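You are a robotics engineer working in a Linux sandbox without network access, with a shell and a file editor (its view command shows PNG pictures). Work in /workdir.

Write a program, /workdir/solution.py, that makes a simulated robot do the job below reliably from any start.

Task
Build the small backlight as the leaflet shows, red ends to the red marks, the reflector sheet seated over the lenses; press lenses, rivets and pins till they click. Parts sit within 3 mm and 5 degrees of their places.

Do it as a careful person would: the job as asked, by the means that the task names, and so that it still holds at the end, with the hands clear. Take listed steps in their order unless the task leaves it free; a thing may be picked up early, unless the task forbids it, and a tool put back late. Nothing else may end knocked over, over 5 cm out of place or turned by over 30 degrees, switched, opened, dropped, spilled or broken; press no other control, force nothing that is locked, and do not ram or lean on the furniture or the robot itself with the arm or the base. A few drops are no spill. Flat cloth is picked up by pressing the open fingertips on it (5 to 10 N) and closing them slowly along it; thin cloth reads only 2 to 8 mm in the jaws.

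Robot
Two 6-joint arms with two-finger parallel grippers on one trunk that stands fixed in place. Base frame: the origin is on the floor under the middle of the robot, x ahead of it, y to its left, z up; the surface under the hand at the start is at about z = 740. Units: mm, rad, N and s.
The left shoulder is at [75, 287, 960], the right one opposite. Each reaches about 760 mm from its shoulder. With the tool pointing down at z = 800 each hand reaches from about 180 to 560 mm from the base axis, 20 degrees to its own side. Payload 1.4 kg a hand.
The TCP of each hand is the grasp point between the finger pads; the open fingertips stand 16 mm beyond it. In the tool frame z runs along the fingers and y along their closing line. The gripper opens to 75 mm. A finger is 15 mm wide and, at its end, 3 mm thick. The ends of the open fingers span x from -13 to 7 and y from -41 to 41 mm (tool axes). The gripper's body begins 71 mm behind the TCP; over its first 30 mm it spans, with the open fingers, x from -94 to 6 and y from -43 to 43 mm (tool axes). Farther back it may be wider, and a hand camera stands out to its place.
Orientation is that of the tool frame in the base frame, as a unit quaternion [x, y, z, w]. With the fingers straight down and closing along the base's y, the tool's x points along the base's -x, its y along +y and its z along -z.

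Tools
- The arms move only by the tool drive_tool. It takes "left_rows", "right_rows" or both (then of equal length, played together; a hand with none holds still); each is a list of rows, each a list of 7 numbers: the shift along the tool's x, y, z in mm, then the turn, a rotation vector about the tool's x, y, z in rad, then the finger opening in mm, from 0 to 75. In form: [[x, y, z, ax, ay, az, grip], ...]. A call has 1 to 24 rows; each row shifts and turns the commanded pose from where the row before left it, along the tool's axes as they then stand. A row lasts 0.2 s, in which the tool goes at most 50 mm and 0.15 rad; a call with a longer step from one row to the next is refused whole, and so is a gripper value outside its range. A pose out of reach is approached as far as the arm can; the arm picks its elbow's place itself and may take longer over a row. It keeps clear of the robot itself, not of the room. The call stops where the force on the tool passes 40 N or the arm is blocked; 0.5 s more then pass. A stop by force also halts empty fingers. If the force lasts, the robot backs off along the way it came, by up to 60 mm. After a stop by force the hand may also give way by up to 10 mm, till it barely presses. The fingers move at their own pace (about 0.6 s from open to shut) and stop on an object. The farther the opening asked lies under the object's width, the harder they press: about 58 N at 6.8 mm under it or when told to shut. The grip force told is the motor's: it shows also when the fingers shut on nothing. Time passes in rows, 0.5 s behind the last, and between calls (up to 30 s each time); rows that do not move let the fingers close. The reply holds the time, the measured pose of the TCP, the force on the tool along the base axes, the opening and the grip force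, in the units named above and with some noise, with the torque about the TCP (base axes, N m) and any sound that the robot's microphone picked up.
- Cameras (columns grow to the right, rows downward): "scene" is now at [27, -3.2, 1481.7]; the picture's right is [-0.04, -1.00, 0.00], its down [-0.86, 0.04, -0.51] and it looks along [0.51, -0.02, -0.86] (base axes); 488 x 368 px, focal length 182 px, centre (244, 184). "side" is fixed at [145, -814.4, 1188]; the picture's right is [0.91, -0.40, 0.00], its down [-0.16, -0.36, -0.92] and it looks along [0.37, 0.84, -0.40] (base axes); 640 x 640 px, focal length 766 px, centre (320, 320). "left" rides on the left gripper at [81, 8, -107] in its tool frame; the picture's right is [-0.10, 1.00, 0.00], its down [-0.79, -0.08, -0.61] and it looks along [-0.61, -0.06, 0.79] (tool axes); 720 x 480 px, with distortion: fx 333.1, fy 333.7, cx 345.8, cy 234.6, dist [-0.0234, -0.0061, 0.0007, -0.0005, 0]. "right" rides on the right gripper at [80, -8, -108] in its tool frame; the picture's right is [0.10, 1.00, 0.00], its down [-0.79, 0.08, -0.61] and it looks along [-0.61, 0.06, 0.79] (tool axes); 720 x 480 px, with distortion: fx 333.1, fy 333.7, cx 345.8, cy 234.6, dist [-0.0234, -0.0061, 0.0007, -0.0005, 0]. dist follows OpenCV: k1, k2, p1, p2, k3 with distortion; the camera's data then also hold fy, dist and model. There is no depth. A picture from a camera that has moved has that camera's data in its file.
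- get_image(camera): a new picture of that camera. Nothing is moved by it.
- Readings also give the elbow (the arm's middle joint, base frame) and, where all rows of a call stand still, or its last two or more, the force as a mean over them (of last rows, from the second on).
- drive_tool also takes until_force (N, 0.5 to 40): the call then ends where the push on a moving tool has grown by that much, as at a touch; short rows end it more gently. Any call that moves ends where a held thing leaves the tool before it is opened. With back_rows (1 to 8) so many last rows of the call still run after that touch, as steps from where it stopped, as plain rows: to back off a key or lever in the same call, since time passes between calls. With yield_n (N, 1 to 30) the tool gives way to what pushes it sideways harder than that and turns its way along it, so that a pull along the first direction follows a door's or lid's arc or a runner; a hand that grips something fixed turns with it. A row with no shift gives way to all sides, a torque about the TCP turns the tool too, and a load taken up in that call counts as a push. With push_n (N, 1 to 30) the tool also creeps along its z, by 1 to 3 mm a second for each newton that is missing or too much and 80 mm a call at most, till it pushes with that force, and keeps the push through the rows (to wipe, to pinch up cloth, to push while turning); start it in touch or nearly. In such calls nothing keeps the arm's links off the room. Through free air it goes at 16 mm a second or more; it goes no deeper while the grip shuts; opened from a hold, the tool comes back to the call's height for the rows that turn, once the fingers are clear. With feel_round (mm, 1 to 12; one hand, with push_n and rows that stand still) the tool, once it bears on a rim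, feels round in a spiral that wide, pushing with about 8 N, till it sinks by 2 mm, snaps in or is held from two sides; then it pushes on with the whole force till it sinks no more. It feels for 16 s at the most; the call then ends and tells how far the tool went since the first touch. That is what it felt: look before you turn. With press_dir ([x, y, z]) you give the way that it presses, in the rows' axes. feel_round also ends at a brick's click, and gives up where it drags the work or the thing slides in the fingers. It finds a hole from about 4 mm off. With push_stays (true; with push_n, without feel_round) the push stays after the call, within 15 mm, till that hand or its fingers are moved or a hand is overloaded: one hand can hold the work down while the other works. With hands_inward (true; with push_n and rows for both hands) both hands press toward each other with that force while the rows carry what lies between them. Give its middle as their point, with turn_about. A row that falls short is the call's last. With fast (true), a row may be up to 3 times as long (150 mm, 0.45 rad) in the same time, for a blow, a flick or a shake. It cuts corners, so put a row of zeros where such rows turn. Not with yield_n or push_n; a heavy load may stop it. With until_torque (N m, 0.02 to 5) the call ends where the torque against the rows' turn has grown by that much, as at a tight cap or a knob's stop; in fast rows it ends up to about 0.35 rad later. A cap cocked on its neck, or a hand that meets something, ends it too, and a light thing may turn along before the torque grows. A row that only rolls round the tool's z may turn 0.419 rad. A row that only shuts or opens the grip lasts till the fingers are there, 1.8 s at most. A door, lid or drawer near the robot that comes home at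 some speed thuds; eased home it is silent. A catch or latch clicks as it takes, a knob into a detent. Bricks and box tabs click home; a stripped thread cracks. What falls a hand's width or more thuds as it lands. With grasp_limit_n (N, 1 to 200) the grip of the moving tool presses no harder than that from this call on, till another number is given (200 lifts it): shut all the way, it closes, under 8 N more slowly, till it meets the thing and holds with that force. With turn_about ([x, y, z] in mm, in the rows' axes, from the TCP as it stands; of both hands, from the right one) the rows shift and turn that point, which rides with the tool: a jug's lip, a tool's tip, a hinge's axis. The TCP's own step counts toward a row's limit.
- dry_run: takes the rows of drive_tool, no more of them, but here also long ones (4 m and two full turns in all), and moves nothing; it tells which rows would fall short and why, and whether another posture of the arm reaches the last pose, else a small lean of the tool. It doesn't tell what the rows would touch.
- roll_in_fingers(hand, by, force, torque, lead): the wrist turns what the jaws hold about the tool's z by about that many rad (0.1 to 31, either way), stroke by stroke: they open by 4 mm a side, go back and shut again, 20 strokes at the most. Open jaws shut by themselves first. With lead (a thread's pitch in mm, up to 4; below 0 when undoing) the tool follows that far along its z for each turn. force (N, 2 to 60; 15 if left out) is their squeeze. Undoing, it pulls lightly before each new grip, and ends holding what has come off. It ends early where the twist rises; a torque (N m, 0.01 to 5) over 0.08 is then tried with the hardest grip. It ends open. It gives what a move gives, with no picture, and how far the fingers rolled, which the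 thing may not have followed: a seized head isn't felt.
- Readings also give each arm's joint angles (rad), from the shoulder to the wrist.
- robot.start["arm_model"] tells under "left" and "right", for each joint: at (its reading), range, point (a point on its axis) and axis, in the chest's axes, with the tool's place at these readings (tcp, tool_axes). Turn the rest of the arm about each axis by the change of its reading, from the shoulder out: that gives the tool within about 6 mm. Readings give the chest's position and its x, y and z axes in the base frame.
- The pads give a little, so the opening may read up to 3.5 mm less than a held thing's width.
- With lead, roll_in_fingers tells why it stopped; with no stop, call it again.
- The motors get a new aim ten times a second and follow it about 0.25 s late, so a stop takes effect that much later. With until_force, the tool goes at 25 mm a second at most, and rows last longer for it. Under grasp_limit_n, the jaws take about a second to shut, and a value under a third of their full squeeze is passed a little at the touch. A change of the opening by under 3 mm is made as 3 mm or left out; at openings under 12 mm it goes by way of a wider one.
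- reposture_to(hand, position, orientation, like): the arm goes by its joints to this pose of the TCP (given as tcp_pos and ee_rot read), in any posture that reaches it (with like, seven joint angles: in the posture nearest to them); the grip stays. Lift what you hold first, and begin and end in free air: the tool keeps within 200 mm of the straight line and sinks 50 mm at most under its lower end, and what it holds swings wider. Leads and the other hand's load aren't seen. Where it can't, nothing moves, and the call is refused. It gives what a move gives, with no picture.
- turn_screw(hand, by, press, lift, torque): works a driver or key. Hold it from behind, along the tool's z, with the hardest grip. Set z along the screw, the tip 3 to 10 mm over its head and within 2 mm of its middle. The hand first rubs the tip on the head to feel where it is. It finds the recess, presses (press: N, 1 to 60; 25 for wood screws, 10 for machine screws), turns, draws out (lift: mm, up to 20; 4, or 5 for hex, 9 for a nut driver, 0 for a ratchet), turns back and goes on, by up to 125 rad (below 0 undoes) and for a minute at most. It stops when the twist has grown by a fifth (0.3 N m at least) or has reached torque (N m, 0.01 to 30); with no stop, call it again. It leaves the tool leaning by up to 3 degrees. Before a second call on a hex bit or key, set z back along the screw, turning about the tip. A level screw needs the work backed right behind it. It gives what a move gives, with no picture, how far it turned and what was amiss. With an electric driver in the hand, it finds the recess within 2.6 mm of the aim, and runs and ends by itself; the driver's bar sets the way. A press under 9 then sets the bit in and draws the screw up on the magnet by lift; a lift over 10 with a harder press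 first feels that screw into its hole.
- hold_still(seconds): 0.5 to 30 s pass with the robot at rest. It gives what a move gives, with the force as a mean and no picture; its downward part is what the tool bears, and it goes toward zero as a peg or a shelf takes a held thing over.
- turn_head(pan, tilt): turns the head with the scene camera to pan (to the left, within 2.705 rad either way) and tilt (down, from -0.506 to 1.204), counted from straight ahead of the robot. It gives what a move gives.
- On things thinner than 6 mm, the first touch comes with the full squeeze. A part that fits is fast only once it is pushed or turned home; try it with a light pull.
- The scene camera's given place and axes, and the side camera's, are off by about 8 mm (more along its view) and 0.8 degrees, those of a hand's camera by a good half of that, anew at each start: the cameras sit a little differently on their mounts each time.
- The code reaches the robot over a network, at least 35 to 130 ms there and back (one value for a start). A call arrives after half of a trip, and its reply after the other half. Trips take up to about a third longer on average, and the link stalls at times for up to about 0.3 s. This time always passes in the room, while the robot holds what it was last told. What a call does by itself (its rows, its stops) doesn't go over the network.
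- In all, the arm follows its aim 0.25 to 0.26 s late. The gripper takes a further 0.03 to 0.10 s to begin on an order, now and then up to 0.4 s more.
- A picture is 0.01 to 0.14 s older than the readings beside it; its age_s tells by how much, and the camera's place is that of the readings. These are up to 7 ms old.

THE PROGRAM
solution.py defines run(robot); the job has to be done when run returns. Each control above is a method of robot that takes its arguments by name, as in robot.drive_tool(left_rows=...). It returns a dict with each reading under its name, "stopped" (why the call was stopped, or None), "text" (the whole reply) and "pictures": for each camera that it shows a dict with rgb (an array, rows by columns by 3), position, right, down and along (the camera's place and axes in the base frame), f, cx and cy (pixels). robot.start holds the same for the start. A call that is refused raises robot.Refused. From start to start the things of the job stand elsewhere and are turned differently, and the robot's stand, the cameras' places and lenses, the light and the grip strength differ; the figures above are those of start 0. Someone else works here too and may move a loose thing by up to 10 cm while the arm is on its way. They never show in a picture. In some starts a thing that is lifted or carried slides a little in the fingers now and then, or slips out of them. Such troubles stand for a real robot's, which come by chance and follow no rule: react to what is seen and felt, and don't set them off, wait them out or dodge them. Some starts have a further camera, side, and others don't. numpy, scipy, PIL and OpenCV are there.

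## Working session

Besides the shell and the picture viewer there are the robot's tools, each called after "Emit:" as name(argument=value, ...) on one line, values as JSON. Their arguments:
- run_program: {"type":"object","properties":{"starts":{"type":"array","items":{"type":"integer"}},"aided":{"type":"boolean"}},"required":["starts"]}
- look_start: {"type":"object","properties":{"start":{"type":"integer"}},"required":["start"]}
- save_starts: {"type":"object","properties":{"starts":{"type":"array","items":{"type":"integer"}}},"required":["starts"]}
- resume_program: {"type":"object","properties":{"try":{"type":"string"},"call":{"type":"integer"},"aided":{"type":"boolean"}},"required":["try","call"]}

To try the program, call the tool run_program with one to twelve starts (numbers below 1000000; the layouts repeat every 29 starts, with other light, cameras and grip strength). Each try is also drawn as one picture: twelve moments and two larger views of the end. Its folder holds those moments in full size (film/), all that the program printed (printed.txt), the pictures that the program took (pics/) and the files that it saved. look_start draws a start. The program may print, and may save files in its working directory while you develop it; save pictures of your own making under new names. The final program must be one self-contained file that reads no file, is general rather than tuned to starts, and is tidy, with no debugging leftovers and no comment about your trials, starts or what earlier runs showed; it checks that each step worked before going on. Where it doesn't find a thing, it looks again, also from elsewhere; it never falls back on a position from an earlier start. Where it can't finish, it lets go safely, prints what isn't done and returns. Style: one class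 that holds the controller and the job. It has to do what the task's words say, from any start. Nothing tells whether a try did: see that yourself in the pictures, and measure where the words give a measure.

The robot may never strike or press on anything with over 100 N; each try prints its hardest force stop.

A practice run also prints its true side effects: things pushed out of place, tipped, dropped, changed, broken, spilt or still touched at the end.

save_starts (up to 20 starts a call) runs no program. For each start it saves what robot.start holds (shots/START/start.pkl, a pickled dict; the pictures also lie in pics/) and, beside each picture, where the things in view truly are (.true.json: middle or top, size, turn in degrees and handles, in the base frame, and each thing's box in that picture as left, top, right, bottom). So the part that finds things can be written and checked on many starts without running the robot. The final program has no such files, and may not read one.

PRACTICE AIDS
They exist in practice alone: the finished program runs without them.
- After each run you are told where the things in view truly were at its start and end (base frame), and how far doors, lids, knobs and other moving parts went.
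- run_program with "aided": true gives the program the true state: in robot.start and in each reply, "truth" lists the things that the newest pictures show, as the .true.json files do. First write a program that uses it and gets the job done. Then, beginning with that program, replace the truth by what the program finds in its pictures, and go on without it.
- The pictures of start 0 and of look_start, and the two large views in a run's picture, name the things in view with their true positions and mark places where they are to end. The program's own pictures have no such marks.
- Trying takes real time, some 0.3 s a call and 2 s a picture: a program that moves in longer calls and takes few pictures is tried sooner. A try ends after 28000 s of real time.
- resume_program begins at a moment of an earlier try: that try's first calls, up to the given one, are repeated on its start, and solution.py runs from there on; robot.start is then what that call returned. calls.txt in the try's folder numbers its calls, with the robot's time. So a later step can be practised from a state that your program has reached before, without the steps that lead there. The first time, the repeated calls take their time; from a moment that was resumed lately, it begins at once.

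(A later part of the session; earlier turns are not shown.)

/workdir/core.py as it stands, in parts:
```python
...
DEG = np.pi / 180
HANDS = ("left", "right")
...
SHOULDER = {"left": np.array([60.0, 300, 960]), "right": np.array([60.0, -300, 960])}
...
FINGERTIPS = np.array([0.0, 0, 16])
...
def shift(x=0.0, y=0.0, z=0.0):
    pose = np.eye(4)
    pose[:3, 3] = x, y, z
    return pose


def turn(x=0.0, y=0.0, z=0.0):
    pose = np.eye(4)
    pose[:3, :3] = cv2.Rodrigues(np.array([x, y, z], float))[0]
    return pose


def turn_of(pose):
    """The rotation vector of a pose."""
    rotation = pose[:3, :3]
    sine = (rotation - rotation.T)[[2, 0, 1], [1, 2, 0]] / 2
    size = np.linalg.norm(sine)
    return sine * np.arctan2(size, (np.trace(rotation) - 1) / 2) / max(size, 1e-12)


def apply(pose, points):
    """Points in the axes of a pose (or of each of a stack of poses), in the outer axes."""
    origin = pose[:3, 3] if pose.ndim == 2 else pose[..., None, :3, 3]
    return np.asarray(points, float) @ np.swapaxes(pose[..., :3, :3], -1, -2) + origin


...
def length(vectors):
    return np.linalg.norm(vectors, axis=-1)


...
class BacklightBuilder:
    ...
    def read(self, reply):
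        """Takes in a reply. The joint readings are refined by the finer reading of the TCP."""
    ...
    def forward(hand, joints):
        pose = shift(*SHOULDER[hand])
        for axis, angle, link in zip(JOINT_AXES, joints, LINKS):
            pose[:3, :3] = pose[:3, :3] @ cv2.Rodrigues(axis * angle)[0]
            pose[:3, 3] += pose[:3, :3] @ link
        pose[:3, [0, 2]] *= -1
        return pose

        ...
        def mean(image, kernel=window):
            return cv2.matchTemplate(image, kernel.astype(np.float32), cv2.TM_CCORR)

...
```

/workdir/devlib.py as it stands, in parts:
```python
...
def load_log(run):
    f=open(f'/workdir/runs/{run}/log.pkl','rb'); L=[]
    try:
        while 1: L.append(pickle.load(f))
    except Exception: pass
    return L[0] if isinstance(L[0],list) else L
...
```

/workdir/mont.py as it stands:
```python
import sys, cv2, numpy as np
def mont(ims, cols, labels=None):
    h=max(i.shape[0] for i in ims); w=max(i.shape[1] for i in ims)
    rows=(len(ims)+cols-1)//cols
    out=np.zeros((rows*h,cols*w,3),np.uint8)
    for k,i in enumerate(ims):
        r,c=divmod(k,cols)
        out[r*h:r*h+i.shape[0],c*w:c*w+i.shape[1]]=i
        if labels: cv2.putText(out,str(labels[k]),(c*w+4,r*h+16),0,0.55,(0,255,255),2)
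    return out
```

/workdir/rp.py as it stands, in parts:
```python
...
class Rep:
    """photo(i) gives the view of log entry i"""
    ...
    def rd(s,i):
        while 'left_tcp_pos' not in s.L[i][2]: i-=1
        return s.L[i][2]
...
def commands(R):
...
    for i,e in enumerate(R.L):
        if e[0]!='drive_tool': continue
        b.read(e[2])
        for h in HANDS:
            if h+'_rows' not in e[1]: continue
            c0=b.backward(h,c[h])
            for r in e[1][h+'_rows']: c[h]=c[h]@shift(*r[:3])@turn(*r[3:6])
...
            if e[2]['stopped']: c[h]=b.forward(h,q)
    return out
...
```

```bash
cd /workdir && cat src/50_find* devlib.py dv.sh tmp/pl.py; ls runs | tail -20
```

```text
    # ----------------------------------------------- finding the large things

    def top_view(self, view, image, height):
        """An image of a view drawn on the map, as if all in it lay at this height."""
        return self.sample(image, self.project(view, np.dstack([MAP_CELLS, np.full(MAP_SHAPE, height)])))

    @staticmethod
    def materials(view):
        """For each material, an image that is 1 where the picture has its colour."""
        red, green, blue = np.moveaxis(np.log(cv2.GaussianBlur(view.rgb, (0, 0), 0.7) + 10), -1, 0)
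        table = (green - red > 0.1) & (green - blue > 0.08)
        light = green - (np.median(green[table]) if table.mean() > 0.01 else 4.8)
        plain = (np.abs(red - blue - 0.06) < 0.25) & ~table
        found = {"table": table, "white": plain & (light > 0.45), "grey": plain & (light <= 0.45),
                 "black": plain & (light < -0.25), "pale": plain & (light > 0.1),
                 "wood": (red - green > 0.05) & (green - blue > 0.22),
                 "red": np.clip(5 * (red - green - np.abs(green - blue) - 0.12), 0, 1)}
        return {name: mask.astype(np.float32) for name, mask in found.items()}

    def cover(self, view, things, margin):
        """1 where the picture shows one of these things or is within `margin` pixels of one."""
        covered = np.zeros(view.rgb.shape[:2], np.float32)
        for thing in things:
            points = apply(self.pose_of(thing), self.body(thing.kind))
            points = points[apply(inverse(view.camera), points)[:, 2] > 20]
            if len(points):
                cv2.fillConvexPoly(covered, cv2.convexHull(self.project(view, points).round().astype(np.int32)), 1)
        return ndimage.maximum_filter(covered, 2 * margin + 1)

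    def overview(self):
        """The head's picture of the table, with both arms out of the way."""
        self.make_room_for(None)
        view = optics_of(self.robot.get_image(camera="scene")["pictures"]["scene"])
        view.camera = self.head_error @ view.camera
        green = ndimage.binary_opening(self.top_view(view, self.materials(view)["table"], TABLE) > 0.5, iterations=8)
        if not green.any():
            raise Setback("the table is not in sight")
        hull = cv2.convexHull(np.argwhere(green)[:, ::-1].astype(np.int32))
        self.table = cv2.fillConvexPoly(np.zeros(MAP_SHAPE, np.uint8), hull, 1) > 0
        return view

    def map_fixtures(self, view):
        """Whatever else hides the table, as the leaflet does, is taken to stand tall."""
        explained = self.materials(view)["table"] + self.cover(view, self.things, 4)
        hidden = ndimage.binary_opening(self.table & (self.top_view(view, explained, TABLE) < 0.5), np.ones((25, 25)))
        rise = np.minimum(3 * MAP_CELL * ndimage.distance_transform_edt(hidden), 280)
        self.fixtures = np.maximum(TABLE_AND_STAND, TABLE + rise).astype(np.float32)

    def locate(self, view, kind):
        """Rough poses that a large thing may have in the overview, the likeliest first; its red end is at -x."""
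        material, height, gaps = LOOKS[kind]
        materials = self.materials(view)
        fill, red = (self.top_view(view, materials[name], TABLE + height) for name in (material, "red"))
        fill = ndimage.uniform_filter(ndimage.grey_closing(np.maximum(fill, red), gaps), 3)[::2, ::2]
        offsets = np.moveaxis(np.mgrid[-58:59, -58:59], 0, -1) * 2 * MAP_CELL
        headings, merits = np.arange(0, 180, 2) * DEG, []
        for heading in headings:
            outside = (np.abs(offsets @ turn(z=heading)[:2, :2]) - HALF_SIZE[kind]).max(-1)
            inner, ring = outside < 0, (outside >= 0) & (outside < 16)
            merits.append(cv2.filter2D(fill, -1, inner / inner.sum() - ring / ring.sum()) * self.table[::2, ::2])
        merits, poses = np.array(merits), []
        while merits.max() > 0.35 and len(poses) < 3:
            k, row, column = np.unravel_index(merits.argmax(), merits.shape)
            pose = shift(*MAP_CELLS[2 * row, 2 * column], TABLE) @ turn(z=headings[k])
            local = (MAP_CELLS - pose[:2, 3]) @ pose[:2, :2]
            near = np.all(np.abs(local) < np.add(HALF_SIZE[kind], 8), -1)
            poses.append(pose @ turn(z=np.pi * (np.sum(red * near * local[..., 0]) > 0)))
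            merits[:, near[::2, ::2]] = 0
        return poses

    # ------------------------------------------------ finding the round parts

    @staticmethod
    def postures(kind):
        """The ways in which a round part can rest on level ground, with its middle over the origin."""
        tilts = {"lens": (), "pin": (90,), "rivet": (55, 90)}[kind]
        turns = [np.eye(4)] + [turn(z=a * DEG) @ turn(y=tilt * DEG) for tilt in tilts for a in range(0, 360, 15)]
        poses = [way @ shift(z=-MIDDLE[kind]) for way in turns + [turn(y=np.pi)] * (kind == "rivet")]
        section = np.insert(PROFILES[kind], 1, 0, axis=1)
        return [shift(z=-apply(pose, section)[:, 2].min()) @ pose for pose in poses]

    def blobs(self, view, allowed):
        """The small spots that stand out from their ground: pixel, and whether it is black."""
        materials = self.materials(view)
        layers = np.dstack([view.free * allowed, materials["black"], materials["pale"]])
        allowed, black, pale = np.moveaxis(cv2.blur(self.top_view(view, layers, TABLE + 12), (4, 4)), -1, 0)
        colour = self.top_view(view, view.rgb, TABLE + 12).astype(np.uint8)
        contrast = np.log(colour + np.float32(10)) - np.log(cv2.medianBlur(colour, 23) + np.float32(10))
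        contrast = cv2.GaussianBlur(contrast[..., 1:].mean(2), (0, 0), 2)
        down, mixed, across = (ndimage.gaussian_filter(contrast, 1.5, order=(2 - k, k)) for k in range(3))
        round_one = down * across - mixed ** 2 > 0.12 * (down + across) ** 2
        merit = np.abs(contrast) * round_one * (allowed > 0.9) * (np.maximum(black * (contrast < 0), pale) > 0.5)
        cells = np.argwhere((merit > 0.13) & (merit == ndimage.maximum_filter(merit, 9)) & self.table)
        return [(self.project(view, np.r_[MAP_CELLS[row, column], TABLE + 12]), black[row, column] > 0.5)
                for row, column in cells]

    def ground_map(self):
        """The heights of the level surfaces that a round part can rest on."""
        return np.minimum(self.height_map(without=self.all_of(*PROFILES)) - self.fixtures, BOARD_TOP) + TABLE

    def foot_under(self, view, pixel, ground):
        """The point of the ground on which a round part stands whose middle shows at this pixel."""
        levels = np.arange(TABLE + BOARD_TOP, TABLE - 0.5, -1)
        points = self.point_at(view, np.tile(pixel, (len(levels), 1)), levels + 11)
        first = np.argmax(self.on_map(ground, points) >= levels - 0.5)
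        return np.r_[points[first, :2], levels[first]]

    def best_posture(self, views, kinds, pixel, ground):
        """Which part in which posture looks most like what shows at a pixel of the first view."""
        offers, foot = [], self.foot_under(views[0], pixel, ground)
        scale = views[0].focal[0] / length(foot - views[0].camera[:3, 3])
        for kind in kinds:
            sunk = [shift(z=-9)] * int(kind != "lens" and foot[2] > TABLE)
            for number, posture in enumerate(self.postures(kind) + sunk):
                height = apply(posture, MIDDLE[kind] * UP)[2]
                pose = shift(*self.point_at(views[0], pixel, foot[2] + height)[0] - height * UP) @ posture
                aside, merit = self.search_outline(views[0], kind, pose, 8 * scale)
                pose = shift(*self.point_at(views[0], pixel + aside, foot[2] + height)[0] - height * UP) @ posture
                merits = [merit] + [self.search_outline(view, kind, pose, 3 * scale)[1] for view in views[1:]]
                offers.append(Record(kind=kind, pose=pose, middle=apply(pose, MIDDLE[kind] * UP),
                                     merit=np.mean(merits) + 0.06 * (number == 0)))
        return max(offers, key=lambda offer: offer.merit)

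import zlib, pickle, time, traceback, copy
np.set_printoptions(precision=2,suppress=True,linewidth=200)
class Spy:
    def __init__(s,robot):
        s.r=robot; s.start=robot.start; s.Refused=robot.Refused; s.log=[('start',None,robot.start,None)]; s.b=None; s.f=open('dev.txt','w'); s.t0=time.time(); s.t=0; s.depth=0; s.truth=robot.start.get('truth')
        s.stream=open('log.pkl','wb'); pickle.dump(s.log[0],s.stream)
    def say(s,*a): print(f'[{len(s.log)-1} {s.t:.0f}s]'+' '*s.depth,*a,file=s.f,flush=True)
    def __getattr__(s,name):
        def call(**k):
            o=getattr(s.r,name)(**k)
            st=None
            if name=='get_image' and s.b is not None: st=zlib.compress(pickle.dumps({a:v for a,v in s.b.__dict__.items() if a not in('robot','views','reading') and not callable(v)}),1)
            oo=dict(o); oo['pictures']={c:{**p,'rgb':cv2.imencode('.png',p['rgb'],[cv2.IMWRITE_PNG_COMPRESSION,1])[1]} for c,p in o.get('pictures',{}).items()}
            s.t=o.get('time_s',s.t)
            if name=='get_image': s.truth=o.get('truth')
            if o.get('heard'): s.say('HEARD',o['heard'])
            if o.get('stopped'): s.say('STOPPED',o['stopped'])
            s.log.append(None); pickle.dump((name,k,oo,st),s.stream); s.stream.flush(); return o
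        return call
    def save(s):
        s.say('real',round(time.time()-s.t0),'cpu',round(time.process_time()))
def load_log(run):
    f=open(f'/workdir/runs/{run}/log.pkl','rb'); L=[]
    try:
        while 1: L.append(pickle.load(f))
    except Exception: pass
    return L[0] if isinstance(L[0],list) else L
def restore(r,run,i):
    L=load_log(run)
    while L[i][3] is None: i-=1
    b=r.b=BacklightBuilder.__new__(BacklightBuilder); b.__dict__.update(pickle.loads(zlib.decompress(L[i][3]))); b.robot=r; b.read(r.hold_still(seconds=.5))
    for h in HANDS: b.arms[h].command=b.forward(h,b.arms[h].joints); b.arms[h].landings=0
    return b
def brief(b,a):
    if isinstance(a,Record):
        if hasattr(a,'rest'): P=b.pose_of(a); return f'{a.kind}#{a.index[0]//6}{P[:3,3].round(1)}y{np.degrees(np.arctan2(P[1,0],P[0,0])):.0f}t{np.degrees(np.arccos(min(1,P[2,2]))):.0f}'
        if hasattr(a,'grasp'): return f'{a.hand} {brief(b,a.part)} cost{a.cost:.1f} lean{np.degrees(np.arccos(-a.grasp[2,2])):.0f} -> {a.stop.seat or a.end[:3,3].round()}'
        return 'rec'
    if isinstance(a,np.ndarray): return str(a[:3,3].round(1) if a.shape==(4,4) else a.round(1))
    return '' if callable(a) else str(a)
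def trace(r,names):
    for n in names:
        def mk(n,f):
            def g(b,*a,**k):
                r.b=b; r.say(n,*[brief(b,x) for x in a]); r.depth+=1
                try: return f(b,*a,**k)
                except Exception as e:
                    if not hasattr(e,'told'): e.told=1; r.say('EXC',repr(e))
                    raise
                finally: r.depth-=1
            return g
        if hasattr(BacklightBuilder,n): setattr(BacklightBuilder,n,mk(n,getattr(BacklightBuilder,n)))
    B=BacklightBuilder
    def wrapm(n,after,before=lambda *a,**k:None):
        f=getattr(B,n)
        def g(b,*a,**k):
            c=before(b,*a,**k); o=f(b,*a,**k); after(b,o,c,*a,**k); return o
        setattr(B,n,g)
    wrapm('add_thing',lambda b,o,c,*a,**k:r.say('+',brief(b,o)))
    seen=[]
    wrapm('absorb',lambda b,o,c,v,t,p,*a,**k:seen.append(f'{t.kind}#{t.index[0]//6}:{len(p)}/{np.median(o):.2f}/d{length((inverse(b.tool_pose(v.hand))@b.pose_of(t)-c)[:3,3]):.1f}'),lambda b,v,t,*a,**k:inverse(b.tool_pose(v.hand))@b.pose_of(t))
    def looked(b,o,c,hand,wanted=None,*a,**k): r.say('look',hand,wanted and (wanted.kind,bool(wanted.seen)) or '',*seen); seen.clear()
    wrapm('look',looked)
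    def loaded(b,o,c,v): h=b.arms[v.hand]; r.say('load w',h.width,b.state[h.held.index]*[1,1,1,57,57,57],*seen); seen.clear()
    wrapm('check_load',loaded)
    def moved(b,o,c,hand,pose,*a,**k): r.say('  mv',apply(pose,FINGERTIPS).round(1),'miss',(apply(b.tool_pose(hand),FINGERTIPS)-apply(pose,FINGERTIPS)).round(1),'F',b.arms[hand].force,'w',b.arms[hand].width)
    wrapm('move',moved)
    wrapm('set_grip',lambda b,o,c,hand,*a,**k:r.say('  grip',a,b.arms[hand].width,apply(b.tool_pose(hand),FINGERTIPS).round(1)))
NAMES='survey calibrate_camera inspect find_large learn_arm search examine pick deliver press_home let_go check_seat withdraw take_stock fit_one forget give_up settle audit'.split()
#!/bin/bash
# dv.sh run [from to]: condensed log
if [ -n "$2" ]; then awk -v a=$2 -v b=$3 '{n=substr($1,2)+0} n>=a&&n<=b' runs/$1/dev.txt | sed 's/  */ /g' | cut -c1-${4:-170}; else
grep -E "EXC|HEARD [^s]|STOPPED|Trace|Error|real| \+ [rp]i|forget|give_up" runs/$1/dev.txt | sed 's/  */ /g' | cut -c1-170; fi
import sys,time,json,glob; sys.path.insert(0,'/workdir')
from rp import *
def layout(k):
    T={}
    for f in glob.glob(f'/workdir/shots/{k}/pics/*.true.json'):
        for t in json.load(open(f))['things']: T.setdefault(t['name'].split()[-1],set()).add((*t['centre'],t['yaw']))
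    b=BacklightBuilder(Record(start=pickle.load(open(f'/workdir/shots/{k}/start.pkl','rb'))))
    (x,y,z,a),=T['pan']; b.pan=b.add_thing('pan',shift(x,y,TABLE)@turn(z=a*DEG),ANY_WAY)
    (x,y,z,a),=T['sheet']; b.add_thing('sheet',shift(x,y,TABLE)@turn(z=a*DEG),ANY_WAY)
    x,y,z,a=max(T['strip'],key=lambda t:t[1]); board=b.add_thing('board',shift(x,y,TABLE)@turn(z=a*DEG)@shift(y=-82),ANY_WAY)
    b.table=(MAP_CELLS[...,0]>x-205)&(MAP_CELLS[...,1]>y-335)&(MAP_CELLS[...,1]<y+830)
    for kind,P in (('strip',STRIP_RESTS),('lens',LENS_POSTS)):
        for p in P: b.add_thing(kind,shift(*p),ANY_WAY,board)
    for x,y,z,a in T['rivet']: b.add_thing('rivet',shift(x,y,max(z-9,TABLE)),ANY_WAY)
    return b
if __name__=='__main__':
  for k in map(int,sys.argv[1:]):
    b=layout(k); t0=time.time(); s=f'{k}:'
    for kind in list(HANDLING)[:4]:
        s+=' |'
        while b.free_seats(kind):
            seat,part=b.next_pair(kind); s+=' '
            for _ in range(4):
                c=b.plan(part,seat); s+=f'{c.hand[0]}{c.cost:.0f}/{np.degrees(np.arccos(-c.grasp[2,2])):.0f}'+'>'*(not c.stop.seat)
                b.put(part,c.end,ANY_WAY,c.stop.parent); part.seat=c.stop.seat
                if part.seat: break
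    print(s,round(time.time()-t0),flush=True)
004_start0
004_start29
005_start0
006_start0
006_start11
006_start2
006_start7
007_start0
008_start0
009_start0
010_start0
011_start15
011_start16
011_start2
011_start3
011_start7
012_start0
012_start1
013_start0
013_start5
```

```bash
cd /workdir && cat ps.py sh.py held.py | head -120; ls runs/013_start5 runs/013_start5/film; cat runs/013_start5/printed.txt; df -h /workdir | tail -1
```

```text
"""press statistics"""
import sys,re
num=lambda s:[float(x) for x in re.findall(r'-?\d+\.?\d*(?:e-?\d+)?',s)]
for run in sys.argv[1:]:
    print(run); mode=None; last=None
    for l in open(f'/workdir/runs/{run}/dev.txt'):
        n=l.split()[0][1:] if l[0]=='[' else 0; t=l.split(']',1)[-1].strip()
        if t.startswith('pick'): w=t.split(); head=f"{n} {w[1][0]} {w[2].split('[')[0]} {re.search('lean.?.?',t)[0]} {t.split('->')[1].replace('.0','')}"; mode='pick'
        elif t.startswith('mv'):
            last=num(t)
            if mode=='press': seq.append(last)
        elif t.startswith('grip') and mode=='pick': g=num(t); head+=f" w{g[2]} g[{g[3]-last[0]:.1f} {g[4]-last[1]:.1f} {g[5]-last[2]:.1f}]"; mode=None
        elif t.startswith('press_home'): mode='press'; seq=[]
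        elif mode=='press' and (t.startswith('let_go') or t.startswith('EXC')):
            z0=seq[0][2]; out=''
            for k,s in enumerate(seq):
                if k and s[2]<seq[k-1][2]-1 and (k+1==len(seq) or seq[k+1][2]>s[2]+1): out+=f" ({s[0]+s[3]-seq[0][0]:.1f} {s[1]+s[4]-seq[0][1]:.1f} z{s[2]+s[5]-z0:.1f} F{s[8]:.0f})"
            print(' ',head,out,'OK' if t[0]=='l' else 'FAIL'); mode=None
"""python3 sh.py run i j k ... [-c x0,y0,x1,y1] : montage of logged pictures with model overlay (state before the picture)"""
import sys; from rp import *
a=sys.argv[1:]; crop=None; raw='-r' in a
if raw: a.remove('-r')
if '-c' in a: k=a.index('-c'); crop=list(map(int,a[k+1].split(','))); del a[k:k+2]
R=Rep(a[0]); ims=[]
for i in map(int,a[1:]):
    if R.L[i][1]['camera'] not in HANDS:
        ims.append(cv2.resize(list(dec(R.L[i][2])['pictures'].values())[0]['rgb'],(720,480),interpolation=cv2.INTER_CUBIC)); continue
    v=R.photo(i,True); b=R.b; im=v.rgb.astype('u1'); x0,y0,x1,y1=crop or (0,0,720,480); s=min(720/(x1-x0),480/(y1-y0))
    im=cv2.resize(im[y0:y1,x0:x1],None,fx=s,fy=s,interpolation=cv2.INTER_CUBIC)
    for t in b.things*(not raw):
        P=b.pose_of(t)
        if apply(inverse(v.camera),P[:3,3])[2]<20: continue
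        pts=MARKS[t.kind][:,:3] if t.kind in MARKS else b.outline(v,t.kind,P)[0][::3]
        for p in b.project(v,apply(P,pts)): cv2.circle(im,tuple((((p-[x0,y0]+.5)*s-.5)*16).astype(int)),20 if t.kind in MARKS else 10,(255,0,0) if t.kind!='strip' else (0,0,255),-1,cv2.LINE_AA,4)
    cv2.putText(im,str(i),(5,20),0,.7,(255,255,0),2); ims.append(im)
while len(ims)%2 and len(ims)>1: ims.append(ims[0]*0)
save('m',np.vstack([np.hstack(ims[k:k+2]) for k in range(0,len(ims),2)]))
"""held.py run kind [from to]: crops of all pictures in which a part of that kind is held"""
import sys; from rp import *
R=Rep(sys.argv[1]); ims=[]; lo,hi=map(int,sys.argv[3:5]) if len(sys.argv)>3 else (0,9999)
for i in R.pics:
    if not lo<=i<=hi: continue
    v=R.photo(i,True); b=R.b; t=b.arms[v.hand].held
    if not t or t.kind!=sys.argv[2]: continue
    c=b.project(v,[0,0,13],b.arms[v.hand].mount).astype(int); s=3; H=32
    im=cv2.resize(v.rgb[c[1]-H:c[1]+H,c[0]-H:c[0]+H].astype('u1'),None,fx=s,fy=s,interpolation=cv2.INTER_CUBIC); P=b.pose_of(t)
    for p in b.project(v,apply(P,b.outline(v,t.kind,P)[0][::3])): cv2.circle(im,tuple((((p-c+H+.5)*s-.5)*16).astype(int)),10,(255,0,0),-1,cv2.LINE_AA,4)
    cv2.putText(im,str(i),(2,14),0,.5,(255,255,0),2); ims.append(im)
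save('m',mont(ims[:48],8))
runs/013_start5:
calls.txt
dev.txt
film
film.png
log.pkl
pics
printed.txt
solution.py

runs/013_start5/film:
00_0s.png
01_35s.png
02_79s.png
03_136s.png
04_199s.png
05_280s.png
06_376s.png
07_500s.png
08_654s.png
09_806s.png
10_944s.png
11_1069s.png
Setback: the lens did not go home
Setback: the lens did not go home
The backlight is built.
/dev/vda        252G  3.2G   78G   4% /
```

View /workdir/runs/013_start5/film.png

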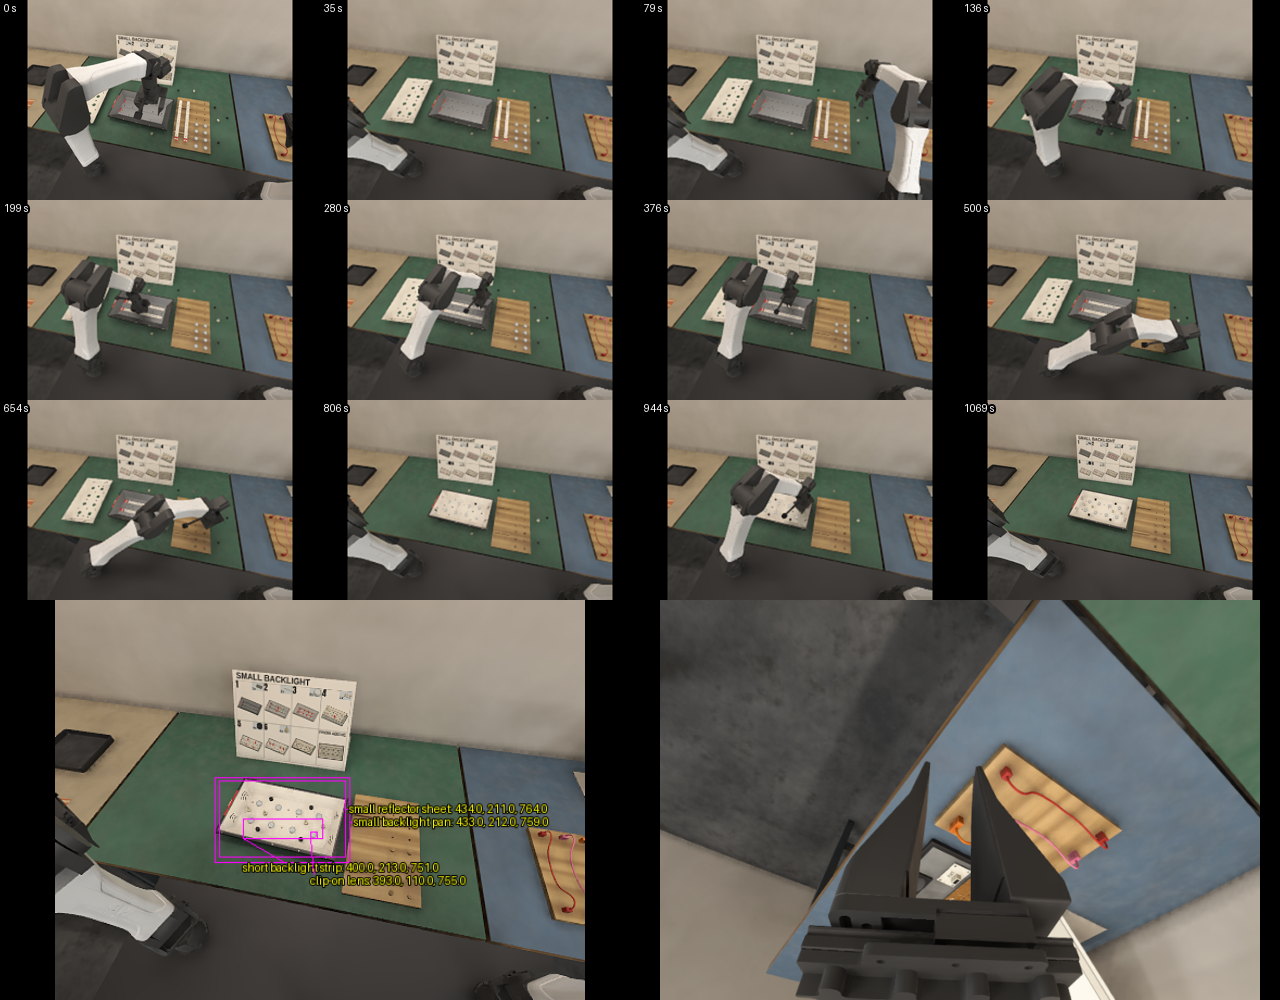

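```bash
cd /workdir && python3 ps.py 013_start5 013_start0; tail -3 runs/013_start5/dev.txt; grep -c get_image runs/013_start5/calls.txt; wc -l runs/013_start5/calls.txt
```

```text
013_start5
  69 l strip#12 lean5   (0, 34, 8) w17.3 g[-0.6 -0.9 -0.2]  (0.2 1.0 z-9.5 F1) OK
  93 l strip#13 lean15  (0, -34, 8) w16.9 g[1.3 -0.3 -0.1]  (0.1 -0.4 z-9.3 F6) OK
  121 l lens#14 lean12  (103, 34, 11) w17.5 g[0.4 -0.1 0.0]  (-0.4 1.2 z-7.7 F26) (-1.5 1.8 z-7.7 F22) (-0.4 1.7 z-8.1 F25) (-0.3 -0.4 z-8.0 F24) (-1.5 0.3 z-8.1 F24) (0.6 0.5 z-8.2 F24) FAIL
  202 l lens#14 lean8   (103, 34, 11) w17.3 g[-0.5 0.3 -0.7]  (-0.7 -0.2 z-7.0 F14) OK
  223 l lens#16 lean16  (35, 34, 11) w17.5 g[-0.6 -0.7 -1.4]  (-1.7 0.8 z-8.0 F24) (-1.0 0.4 z-8.0 F22) (-0.8 0.4 z-7.6 F21) (0.9 0.0 z-6.6 F22) (0.3 0.4 z-7.1 F24) (1.1 0.9 z-6.9 F23) FAIL
  304 l lens#16 lean8   (35, 34, 11) w17.5 g[0.6 0.1 -0.4]  (-0.7 -0.3 z-8.0 F22) OK
  326 l lens#18 lean20  (-103, 34, 11) w17.7 g[0.4 0.8 -0.2]  (-0.6 0.5 z-8.5 F19) OK
  348 l lens#15 lean20  (-35, 34, 11) w17.3 g[-0.8 0.7 -1.2]  (-1.1 1.1 z-8.3 F26) OK
  371 r lens#20 lean20  (103, -34, 11) w17.7 g[0.4 -0.4 -1.3]  (-0.6 -0.6 z-9.4 F22) OK
  400 l lens#17 lean20  (35, -34, 11) w17.7 g[0.2 -0.6 -0.7]  (-0.9 0.1 z-7.0 F24) (-0.0 -0.4 z-5.4 F22) (-1.7 0.7 z-8.7 F27) OK
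  441 l lens#19 lean24  (-103, -34, 11) w17.7 g[1.4 -0.2 -1.1]  (-0.3 -0.3 z-6.6 F21) OK
  466 l lens#21 lean28  (-35, -34, 11) w17.5 g[-0.4 0.3 0.9]  (1.1 0.4 z-4.5 F23) (1.1 -0.9 z-4.9 F27) (-0.9 -0.9 z-6.0 F23) (-0.4 0.3 z-7.0 F29) (-0.6 -0.2 z-6.4 F27) (-1.4 0.9 z-8.3 F29) OK
  554 r rivet#22 lean32  (70, 59, 3.5) w12.3 g[1.1 0.6 0.4]  (-1.0 0.6 z-17.2 F20) OK
  584 l rivet#25 lean36  (-70, 59, 3.5) w12.5 g[-0.6 -0.7 -0.2]  (0.1 0.4 z-14.4 F19) OK
  615 r rivet#24 lean20  (70, -59, 3.5) w12.3 g[1.7 0.0 0.7]  (-0.3 0.1 z-15.3 F15) OK
  636 l rivet#27 lean40  (-70, -59, 3.5) w12.3 g[0.7 0.3 -0.3]  (0.6 0.4 z-13.3 F23) OK
  663 l pin#28 lean12  (125, 0, 3.5) w12.3 g[0.2 -0.1 -0.2]  (-0.9 -1.1 z-7.5 F21) (-1.6 0.5 z-12.9 F10) OK
  696 l pin#29 lean20  (69, 0, 3.5) w12.5 g[-0.1 -1.3 0.8]  (-0.5 0.7 z-13.2 F11) OK
  720 l pin#23 lean48  (-125, 0, 3.5) w12.3 g[0.1 0.0 -0.8]  (-0.2 1.0 z-11.8 F9) OK
  747 r pin#26 lean48  (-69, 0, 3.5) w12.3 g[0.5 1.1 2.6]  (0.1 1.9 z-15.6 F13) OK
013_start0
  60 l strip#12 lean35  (0, 34, 8) w17.0 g[0.6 1.2 0.2]  (-0.2 -0.3 z-8.8 F1) OK
  87 l strip#13 lean40  (0, -34, 8) w17.0 g[-1.2 0.7 -1.0]  (-0.3 -1.0 z-8.0 F10) OK
  113 r lens#20 lean24  (103, 34, 11) w17.4 g[0.3 -0.2 -0.1]  (0.4 0.1 z-9.6 F24) OK
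  137 l lens#14 lean32  (35, 34, 11) w17.6 g[-0.5 -0.8 0.0]  (-0.3 -0.4 z-7.3 F23) (-0.4 -0.3 z-7.9 F27) (0.1 -0.6 z-7.1 F21) (-0.1 0.3 z-8.1 F24) (13.4 -6.4 z-9.5 F21) (0.0 -0.5 z-8.1 F22) FAIL
  212 l lens#14 lean20  (35, 34, 11) w17.6 g[0.8 0.0 -0.4]  (-1.2 -0.8 z-8.2 F22) OK
  235 r lens#21 lean16  (103, -34, 11) w17.9 g[0.6 0.2 0.1]  (-0.9 -0.2 z-8.4 F18) OK
  256 l lens#16 lean36  (-35, 34, 11) w17.6 g[0.0 -0.1 -0.1]  (-0.2 0.8 z-7.7 F30) (0.0 -0.1 z-8.0 F27) (16.0 -3.7 z-9.1 F22) (-0.4 0.3 z-8.4 F24) OK
  309 l lens#18 lean40  (-103, 34, 11) w17.6 g[0.7 -1.3 0.4]  (-0.2 -1.7 z-7.8 F27) (-0.4 -0.5 z-8.0 F25) (2.0 -1.5 z-7.2 F25) (-0.2 -0.3 z-7.8 F24) (0.3 -1.2 z-8.1 F26) (-0.3 -1.2 z-8.4 F25) FAIL
  379 l lens#18 lean12  (-103, 34, 11) w17.6 g[0.0 0.6 -0.5]  (-0.8 0.2 z-7.9 F18) OK
  401 r lens#19 lean20  (35, -34, 11) w17.9 g[0.1 -0.3 -0.3]  (-0.7 -0.5 z-9.8 F20) OK
  425 r lens#17 lean32  (-35, -34, 11) w17.6 g[0.6 0.6 -0.2]  (-0.8 1.0 z-11.0 F23) (-0.3 -1.8 z-9.3 F22) (-1.4 -0.4 z-9.2 F22) (-0.6 0.5 z-12.2 F25) OK
  485 l lens#15 lean40  (-103, -34, 11) w17.3 g[-0.3 -0.6 0.3]  (0.3 -1.0 z-7.5 F29) OK
  536 r rivet#27 lean40  (70, 59, 3.5) w12.5 g[1.7 1.1 0.5]  (-1.2 -0.9 z-16.9 F21) OK
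  585 r rivet#22 lean48  (-70, 59, 3.5) w12.5 g[0.1 0.3 -0.2]  (1.8 2.8 z-18.3 F21) OK
[781 1060s]      grip (24,) 24.3 [441.3 286.  757.5]
[782 1061s]      mv [441.3 286.  792.5] miss [ 0.3 -0.6 -2.6] F [ 0.5   0.7  -1.11] w 24.3
[784 1069s] real 1625 cpu 74
144
784 runs/013_start5/calls.txt
```

```bash
cd /workdir && cat rp.py | head -50; python3 - <<'E'
import sys; sys.path.insert(0,'/workdir')
from rp import *
for run in ['007_start0','008_start0','009_start0','010_start0']:
    try: L=load_log(run)
    except Exception as e: print(run,e); continue
    n=0; prev=None; out=[]
    for e in L:
        name,k,o=e[:3]
        if name in('drive_tool','hold_still') and 'left_tcp_pos' in o:
            rows=(k.get('left_rows') or k.get('right_rows') or [[0]*7])
            h='left' if k.get('left_rows') else 'right'
            mv=[np.abs(r[:6]).max()>1e-6 for r in rows]
            if not any(mv) and prev is not None and prev[1] is not None:
                out.append((prev[1],np.round(np.subtract(o[prev[2]+'_tcp_pos'],prev[0][prev[2]+'_tcp_pos']),1).tolist()))
            prev=(o,(mv[::-1].index(True) if any(mv) else None),h)
    print(run,len(L),out[:25])
E
```

```text
"""offline replay helpers"""
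import zlib, pickle, numpy as np, cv2, importlib, subprocess, sys, glob
subprocess.run('cat /workdir/src/*.py > /workdir/core.py',shell=True)
from core import *
from mont import mont
exec(open('/workdir/devlib.py').read())
np.set_printoptions(precision=2,suppress=True,linewidth=200)
def save(name,im): cv2.imwrite('/workdir/tmp/'+name+'.png',np.clip(im,0,255).astype('u1')[...,::-1] if im.ndim==3 else np.clip(im,0,255).astype('u1'))
def dec(o):
    o=dict(o); o['pictures']={c:{**p,'rgb':cv2.imdecode(p['rgb'],1) if p['rgb'].ndim<3 else p['rgb']} for c,p in o.get('pictures',{}).items()}; return o
class Rep:
    """photo(i) gives the view of log entry i"""
    def __init__(s,run):
        s.L=load_log(glob.glob(f'/workdir/runs/{run}')[0].split('/')[-1]); s.start=s.L[0][2]; s.b=BacklightBuilder(s)
        s.pics=[i for i,e in enumerate(s.L) if e[0]=='get_image' and e[1]['camera'] in HANDS]
    def get_image(s,camera): return dec(s.L[s.i][2])
    def rd(s,i):
        while 'left_tcp_pos' not in s.L[i][2]: i-=1
        return s.L[i][2]
    def photo(s,i,state=False):
        s.i=i
        if state: s.b.__dict__.update(pickle.loads(zlib.decompress(s.L[i][3]) if s.L[i][3][0]==120 else s.L[i][3])); s.b.covariance=s.b.covariance.astype(float)
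        s.b.read(s.rd(i)); v=s.b.photo(s.L[i][1]['camera']); v.i=i; return v
def truth_of(R):
    T={}
    for e in R.L:
        for t in e[2].get('truth') or []:
            k=(*t['centre'],t['yaw'])
            if k not in T.setdefault(t['name'].split()[-1],[]): T[t['name'].split()[-1]].append(k)
    return T
def tru(R,i,k):
    return [(t["centre"],t["yaw"],t["tilt"],t["foot_top_z"]) for t in R.L[i][2].get("truth",[]) if k in t["name"]]
def seed(R,spread=15):
    b=R.b; T=truth_of(R); o=Record()
    x,y,z,a=T['pan'][0]; o.pan=b.add_thing('pan',shift(x,y,TABLE)@turn(z=a*DEG),spread*ON_THE_LEVEL)
    x,y,z,a=T['sheet'][0]; o.sheet=b.add_thing('sheet',shift(x,y,TABLE)@turn(z=a*DEG),spread*ON_THE_LEVEL)
    x,y,z,a=max(T['strip'],key=lambda t:t[1]); o.board=b.add_thing('board',shift(x,y,TABLE)@turn(z=a*DEG)@shift(y=-82),spread*ON_THE_LEVEL)
    o.strips=[b.add_thing('strip',shift(*p),ON_THE_LEVEL,o.board) for p in STRIP_RESTS]
    return o,T
def commands(R):
    b=R.b; c={}; out=[]; b.read(R.start)
    for h in HANDS: c[h]=b.forward(h,b.arms[h].joints)
    q0={h:b.arms[h].joints for h in HANDS}
    for i,e in enumerate(R.L):
        if e[0]!='drive_tool': continue
        b.read(e[2])
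        for h in HANDS:
            if h+'_rows' not in e[1]: continue
            c0=b.backward(h,c[h])
            for r in e[1][h+'_rows']: c[h]=c[h]@shift(*r[:3])@turn(*r[3:6])
007_start0 280 [(1, [-0.8, 1.2, -1.9]), (2, [0.1, -0.7, 0.2]), (1, [-0.7, 0.4, -0.7]), (2, [-0.2, 0.2, 0.2]), (1, [0.2, 0.5, 0.6]), (2, [-0.5, 0.5, -0.1]), (1, [0.1, -0.4, 0.0]), (2, [0.0, 0.6, 0.2]), (1, [0.0, 0.1, 0.0]), (1, [0.2, 0.4, 0.0]), (2, [1.1, 0.5, 0.7]), (1, [-0.5, -0.9, -0.8]), (2, [-0.1, 0.1, 0.1]), (1, [-0.4, -0.5, -0.1]), (2, [0.1, 0.0, 0.1]), (1, [-0.1, -0.3, -0.8]), (2, [0.3, -1.1, -0.8]), (1, [0.2, -0.1, 0.4]), (2, [-0.7, 0.1, -1.6])]
008_start0 65 [(2, [0.1, 0.0, 0.3]), (0, [-0.3, 0.0, -0.6]), (0, [-0.3, -0.8, -0.9]), (0, [0.0, 0.0, 0.0]), (0, [-0.3, -0.2, -1.0]), (0, [0.0, 0.0, -0.1]), (1, [0.1, 0.6, 0.9]), (1, [0.0, 0.0, 0.0]), (1, [0.0, 0.0, 0.0]), (1, [0.0, 0.0, 0.0]), (1, [0.0, 0.0, 0.0]), (1, [0.0, 0.1, -0.1]), (1, [0.0, 0.0, 0.1]), (1, [-0.1, 0.0, 0.0]), (1, [0.1, 0.0, 0.1]), (1, [0.0, 0.0, 0.0]), (1, [0.0, 0.0, 0.1])]
009_start0 175 [(1, [0.0, 0.1, 0.0]), (2, [-0.2, 0.3, 0.2]), (2, [1.0, -1.0, 0.0]), (2, [0.7, -0.2, 1.1]), (2, [-0.1, -0.3, 0.1]), (2, [-0.1, 0.3, -0.1]), (2, [0.4, -1.5, -5.3]), (2, [-0.1, 0.4, 0.1]), (2, [0.6, 0.0, -3.8]), (2, [0.5, 0.4, 0.0]), (2, [1.4, -3.3, -3.1]), (2, [-0.4, -0.6, -1.1]), (2, [0.7, 0.2, -3.7]), (2, [0.1, -0.3, -0.2])]
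010_start0 163 [(2, [0.2, -0.3, 0.1]), (2, [-0.1, 0.3, 0.1]), (2, [0.9, -0.1, 0.4]), (2, [0.8, -0.1, -0.1]), (2, [-0.1, 0.0, 0.3]), (2, [0.0, 0.3, -0.2]), (2, [0.1, -0.1, 0.1]), (2, [0.2, -0.4, 0.1]), (2, [0.5, 0.0, -0.3]), (2, [0.1, -0.5, 0.0]), (2, [0.0, -0.1, -0.1]), (2, [0.0, -0.8, 0.1]), (2, [-0.2, 0.0, -0.5]), (2, [0.5, -0.5, -0.2]), (2, [0.1, -0.1, 0.0]), (2, [0.2, -0.6, 0.1]), (2, [1.2, -0.4, 0.0]), (2, [0.1, 0.1, 0.3]), (2, [0.2, 0.2, 0.1]), (2, [0.0, -0.1, 0.0]), (2, [1.0, -0.2, 0.1]), (2, [0.2, -0.1, 0.1]), (2, [1.0, -0.3, 0.3])]
```

```bash
cd /workdir && sed -n 50,70p rp.py; python3 - <<'E'
import sys; sys.path.insert(0,'/workdir')
from rp import *
for run in ['013_start5','013_start0']:
    R=Rep(run); b=R.b; b.read(R.start); c={h:b.forward(h,b.arms[h].joints) for h in HANDS}; D={h:[] for h in HANDS}
    for i,e in enumerate(R.L):
        if e[0]!='drive_tool': continue
        b.read(e[2])
        if e[2]['stopped']: break
        for h in HANDS:
            if h+'_rows' not in e[1]: continue
            for r in e[1][h+'_rows']: c[h]=c[h]@shift(*r[:3])@turn(*r[3:6])
            P=b.forward(h,b.arms[h].joints)
            if len(e[1][h+'_rows'])>6: D[h].append(np.r_[length((P[:3,3]-SHOULDER[h])[:2]),(P-c[h])[:3,3],turn_of(inverse(c[h])@P)/DEG])
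    for h in HANDS:
        d=np.array(D[h])
        for lo,hi in((0,300),(300,400),(400,500),(500,800)):
            k=d[(d[:,0]>lo)&(d[:,0]<=hi)]
            if len(k): print(run,h,lo,len(k),k[:,1:].mean(0),k[:,1:].std(0),k[:,3].min().round(1))
E
```

```text
            for r in e[1][h+'_rows']: c[h]=c[h]@shift(*r[:3])@turn(*r[3:6])
            q=b.arms[h].joints; out.append(Record(i=i,h=h,q=q,q0=q0[h],c=b.backward(h,c[h]),c0=c0,n=len(e[1][h+'_rows']),rd=e[2])); q0[h]=q
            if e[2]['stopped']: c[h]=b.forward(h,q)
    return out
def spy_absorb(b):
    rec=[]
    def absorb(view,thing,points,pixels,*a):
        l=BacklightBuilder.absorb(b,view,thing,points,pixels,*a); rec.append((thing,np.array(points),np.array(pixels),l)); return l
    b.absorb=absorb; return rec
def overlay(b,v,rec):
    im=v.rgb.astype('u1').copy()
    for t in b.things:
        if t.kind in MARKS:
            P=b.pose_of(t)
            for p in b.project(v,apply(P,MARKS[t.kind][:,:3])): cv2.circle(im,tuple((p*16).astype(int)),16,(255,0,0),-1,cv2.LINE_AA,4)
    for t,pts,px,l in rec:
        for p,e in zip(px,l): cv2.circle(im,tuple(p.round().astype(int)),9,(0,255,255)); cv2.putText(im,f'{e:.1f}',tuple(p.astype(int)+9),0,.4,(0,255,255))
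    return im
013_start5 left 0 11 [-0.13  0.71 -0.41  0.   -0.02 -0.15] [1.5  1.37 1.16 0.1  0.17 0.11] -2.5
013_start5 left 300 22 [-1.07  1.15 -0.43  0.02  0.05 -0.05] [2.33 1.34 1.44 0.19 0.17 0.2 ] -3.1
013_start5 left 400 18 [-0.7   0.54 -0.44  0.05 -0.03  0.04] [1.51 1.74 1.88 0.13 0.18 0.17] -3.8
013_start5 left 500 12 [-0.13  1.22  0.49 -0.05 -0.08 -0.08] [1.39 1.28 1.98 0.15 0.12 0.11] -2.7
013_start5 right 0 10 [ 0.78 -0.95  0.35  0.03 -0.01 -0.07] [1.91 1.49 1.39 0.13 0.14 0.12] -2.1
013_start5 right 300 5 [-0.01  0.05  1.73 -0.08  0.03 -0.05] [0.94 0.93 2.66 0.08 0.08 0.22] -0.7
013_start5 right 400 9 [-0.36  0.13 -0.28 -0.07  0.    0.06] [1.01 0.33 1.03 0.16 0.13 0.19] -2.1
013_start5 right 500 10 [-0.66  0.94  1.76 -0.12 -0.11  0.03] [1.39 1.9  1.21 0.2  0.14 0.15] -0.4
013_start0 left 0 11 [ 0.84 -0.63 -0.42  0.06 -0.1  -0.15] [0.75 1.41 1.07 0.14 0.15 0.2 ] -2.0
013_start0 left 300 6 [ 0.32 -1.61 -0.15  0.08 -0.03  0.09] [1.2  0.95 1.28 0.21 0.2  0.14] -2.1
013_start0 left 400 17 [ 0.53  0.27  0.04 -0.08 -0.    0.04] [1.31 1.43 0.89 0.21 0.2  0.18] -1.6
013_start0 left 500 16 [ 0.1  -0.64  1.06 -0.02 -0.08  0.06] [1.16 1.49 1.58 0.15 0.17 0.11] -1.4
013_start0 right 0 15 [-0.05  0.04 -0.06 -0.    0.01  0.13] [1.2  1.06 0.98 0.14 0.16 0.27] -2.2
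013_start0 right 300 6 [-0.65 -0.18  0.31  0.02  0.06  0.15] [0.67 0.54 0.28 0.08 0.2  0.19] -0.0
013_start0 right 400 6 [-0.5  -0.9   0.76 -0.06 -0.13  0.11] [0.73 1.16 0.86 0.11 0.08 0.23] -0.3
013_start0 right 500 12 [ 0.36 -0.43  1.15 -0.05 -0.16  0.13] [1.04 1.01 1.67 0.14 0.28 0.13] -2.0
```

```bash
cd /workdir && python3 - <<'E'
import sys; sys.path.insert(0,'/workdir')
from rp import *
for run in ['013_start5','013_start0','012_start1']:
    R=Rep(run); b=R.b; C=commands(R)
    for h in HANDS:
        c=[x for x in C if x.h==h]; X=[];Y=[];
        for k in range(3,len(c)):
            if c[k].rd['stopped']: break
            F=lambda x:np.abs(x.rd.get(h+'_mean force',x.rd[h+'_wrist_force'])).max()
            if max(F(c[k]),F(c[k-1]),F(c[k-2]))>4.5 or c[k].n>5 or c[k].n<3: continue
            dq=c[k].c-c[k].c0
            if np.abs(dq).max()<1e-6: continue
            X.append([c[k-1].q-c[k-1].c,c[k-2].q-c[k-2].c,np.tanh(dq/0.003)*1e-3,np.tanh(dq/0.03)*1e-3,np.ones(6)*1e-3]); Y.append(c[k].q-c[k].c)
        X=np.array(X);Y=np.array(Y)
        if len(Y)<30: continue
        print(run,h,len(Y))
        for j in range(4):
            w=np.linalg.lstsq(X[:,:,j],Y[:,j],rcond=None)[0]
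            print('  ',j,w,'sd',(Y[:,j].std()*1e3).round(2),'res',((Y[:,j]-X[:,:,j]@w).std()*1e3).round(2))
E
```

```text
013_start5 left 255
   0 [ 0.62  0.08 -1.49  3.22  0.54] sd 2.83 res 1.85
   1 [ 0.73  0.04 -1.04 -0.61 -0.11] sd 5.87 res 3.42
   2 [ 0.89 -0.06  1.13 -2.47  0.15] sd 10.61 res 6.16
   3 [ 0.79 -0.06  0.09 -2.52 -0.44] sd 7.47 res 4.97
013_start5 right 47
   0 [ 0.78  0.06 -0.58  1.63 -0.08] sd 3.4 res 1.81
   1 [ 0.4   0.14 -1.82 -0.88 -0.38] sd 5.74 res 3.99
   2 [ 0.57  0.04  4.81 -2.53 -1.86] sd 8.25 res 5.04
   3 [ 0.52 -0.05  0.64  1.53  3.  ] sd 6.54 res 5.22
013_start0 left 124
   0 [ 0.61  0.26 -0.53  0.08 -0.06] sd 2.76 res 1.51
   1 [ 0.64  0.06 -1.97  1.2  -0.15] sd 4.76 res 3.35
   2 [ 0.58 -0.01  1.17 -6.72 -0.51] sd 7.75 res 6.32
   3 [ 0.4   0.1  -2.1  -2.45  0.31] sd 6.56 res 5.16
013_start0 right 54
   0 [0.62 0.25 0.08 2.15 0.13] sd 2.3 res 1.6
   1 [ 0.73 -0.08  1.52 -5.08 -0.92] sd 5.28 res 2.91
   2 [ 0.63  0.01 -2.75  4.94  0.2 ] sd 8.23 res 5.72
   3 [ 0.38  0.11 -0.28 -1.86  0.92] sd 6.4 res 5.48
012_start1 left 163
   0 [ 0.65  0.08 -0.5  -4.92 -0.03] sd 2.32 res 1.35
   1 [ 0.78 -0.13 -1.07 -1.27 -0.53] sd 4.62 res 2.82
   2 [ 0.78 -0.22  1.08 -2.87  0.28] sd 7.36 res 5.27
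   3 [ 0.58 -0.15 -0.56 -1.41  0.57] sd 5.9 res 4.8
```

```bash
cd /workdir && python3 - <<'E'
import sys; sys.path.insert(0,'/workdir')
from rp import *
for run in ['013_start5','013_start0','012_start1']:
    R=Rep(run); b=R.b; C=commands(R)
    X=[];Y=[];S=[]
    for h in HANDS:
        c=[x for x in C if x.h==h]
        def loc(x,a,bb):
            d=apply(b.forward(h,a),FINGERTIPS)-apply(b.forward(h,bb),FINGERTIPS); return turn(z=-x.q[0])[:3,:3]@d
        for k in range(3,len(c)):
            if c[k].rd['stopped']: break
            F=lambda x:np.abs(x.rd.get(h+'_mean force',x.rd[h+'_wrist_force'])).max()
            if max(F(c[k]),F(c[k-1]),F(c[k-2]))>4.5 or c[k].n>5 or c[k].n<3: continue
            d=loc(c[k],c[k].c,c[k].c0)
            if np.abs(d).max()<1e-6: continue
            X.append([loc(c[k],c[k-1].q,c[k-1].c),loc(c[k],c[k-2].q,c[k-2].c),np.tanh(d/1),np.tanh(d[2]/3)*np.ones(3),np.tanh(d[2]/30)*np.ones(3),np.ones(3)]); Y.append(loc(c[k],c[k].q,c[k].c)); S.append(length(d))
    X=np.array(X);Y=np.array(Y);S=np.array(S)
    for lo,hi in((0,3),(3,12),(12,99)):
        m=(S>lo)&(S<=hi); print(run,lo,m.sum())
        for j in range(3):
            A=X[m][:,:,j]; w=np.linalg.solve(A.T@A+np.eye(6),A.T@Y[m,j])
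            print('  ',j,w,'sd',(Y[m,j].std()).round(2),'res',((Y[m,j]-A@w).std()).round(2))
E
```

```text
013_start5 0 169
   0 [ 0.62  0.09 -0.42 -0.   -0.02 -0.09] sd 1.01 res 0.6
   1 [ 0.7   0.07 -0.25  0.27  0.02  0.22] sd 1.03 res 0.4
   2 [ 0.75 -0.01  0.04 -0.38 -0.07 -0.11] sd 1.16 res 0.65
013_start5 3 63
   0 [ 0.72 -0.05  0.1   0.21 -0.16 -0.01] sd 0.97 res 0.55
   1 [ 0.65  0.1  -0.16 -0.44 -0.1  -0.15] sd 1.08 res 0.43
   2 [ 0.48  0.04  0.37 -0.39 -0.44  0.61] sd 1.19 res 0.92
013_start5 12 69
   0 [ 0.63 -0.18 -0.33 -0.45  0.33 -0.27] sd 1.48 res 0.98
   1 [ 0.78 -0.04 -0.21 -0.4   0.28  0.07] sd 1.66 res 1.08
   2 [ 0.65 -0.2  -0.26 -0.01 -0.7  -0.04] sd 1.83 res 1.3
013_start0 0 85
   0 [ 0.69  0.04 -0.52  0.26  0.02  0.2 ] sd 0.91 res 0.47
   1 [ 0.6   0.31 -0.38 -0.43 -0.06 -0.12] sd 1.16 res 0.38
   2 [ 0.7   0.11  0.06 -0.11 -0.03  0.14] sd 1.24 res 0.69
013_start0 3 44
   0 [ 0.75 -0.16 -0.03  0.23  0.05  0.11] sd 0.88 res 0.53
   1 [ 0.77  0.09 -0.18 -0.16 -0.06 -0.2 ] sd 1.08 res 0.47
   2 [0.41 0.11 0.11 0.08 0.07 1.01] sd 0.88 res 0.61
013_start0 12 49
   0 [ 0.74  0.21 -0.02  0.45 -0.77 -0.21] sd 1.47 res 0.87
   1 [ 0.52  0.13 -0.   -0.37  0.32  0.02] sd 1.07 res 0.8
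   2 [ 0.67 -0.2  -0.38 -0.38 -0.35 -0.01] sd 1.74 res 1.12
012_start1 0 77
   0 [ 0.67 -0.03 -0.38  0.51  0.06  0.08] sd 0.85 res 0.56
   1 [ 0.77 -0.03  0.13  0.33  0.05  0.09] sd 0.63 res 0.31
   2 [0.85 0.05 0.02 0.29 0.04 0.05] sd 1.01 res 0.53
012_start1 3 46
   0 [ 0.63 -0.09  0.19  0.03  0.05  0.02] sd 0.8 res 0.58
   1 [ 0.67  0.01 -0.05 -0.06  0.    0.04] sd 0.66 res 0.39
   2 [ 0.02  0.26 -0.4  -0.47 -0.06  0.4 ] sd 0.65 res 0.57
012_start1 12 40
   0 [ 0.43  0.2  -0.77 -0.35 -0.22 -0.21] sd 1.25 res 0.79
   1 [ 0.47  0.13 -0.33 -0.16 -0.04  0.04] sd 0.96 res 0.7
   2 [ 0.45  0.05 -0.44 -0.44 -0.54  0.16] sd 1.61 res 0.87
```

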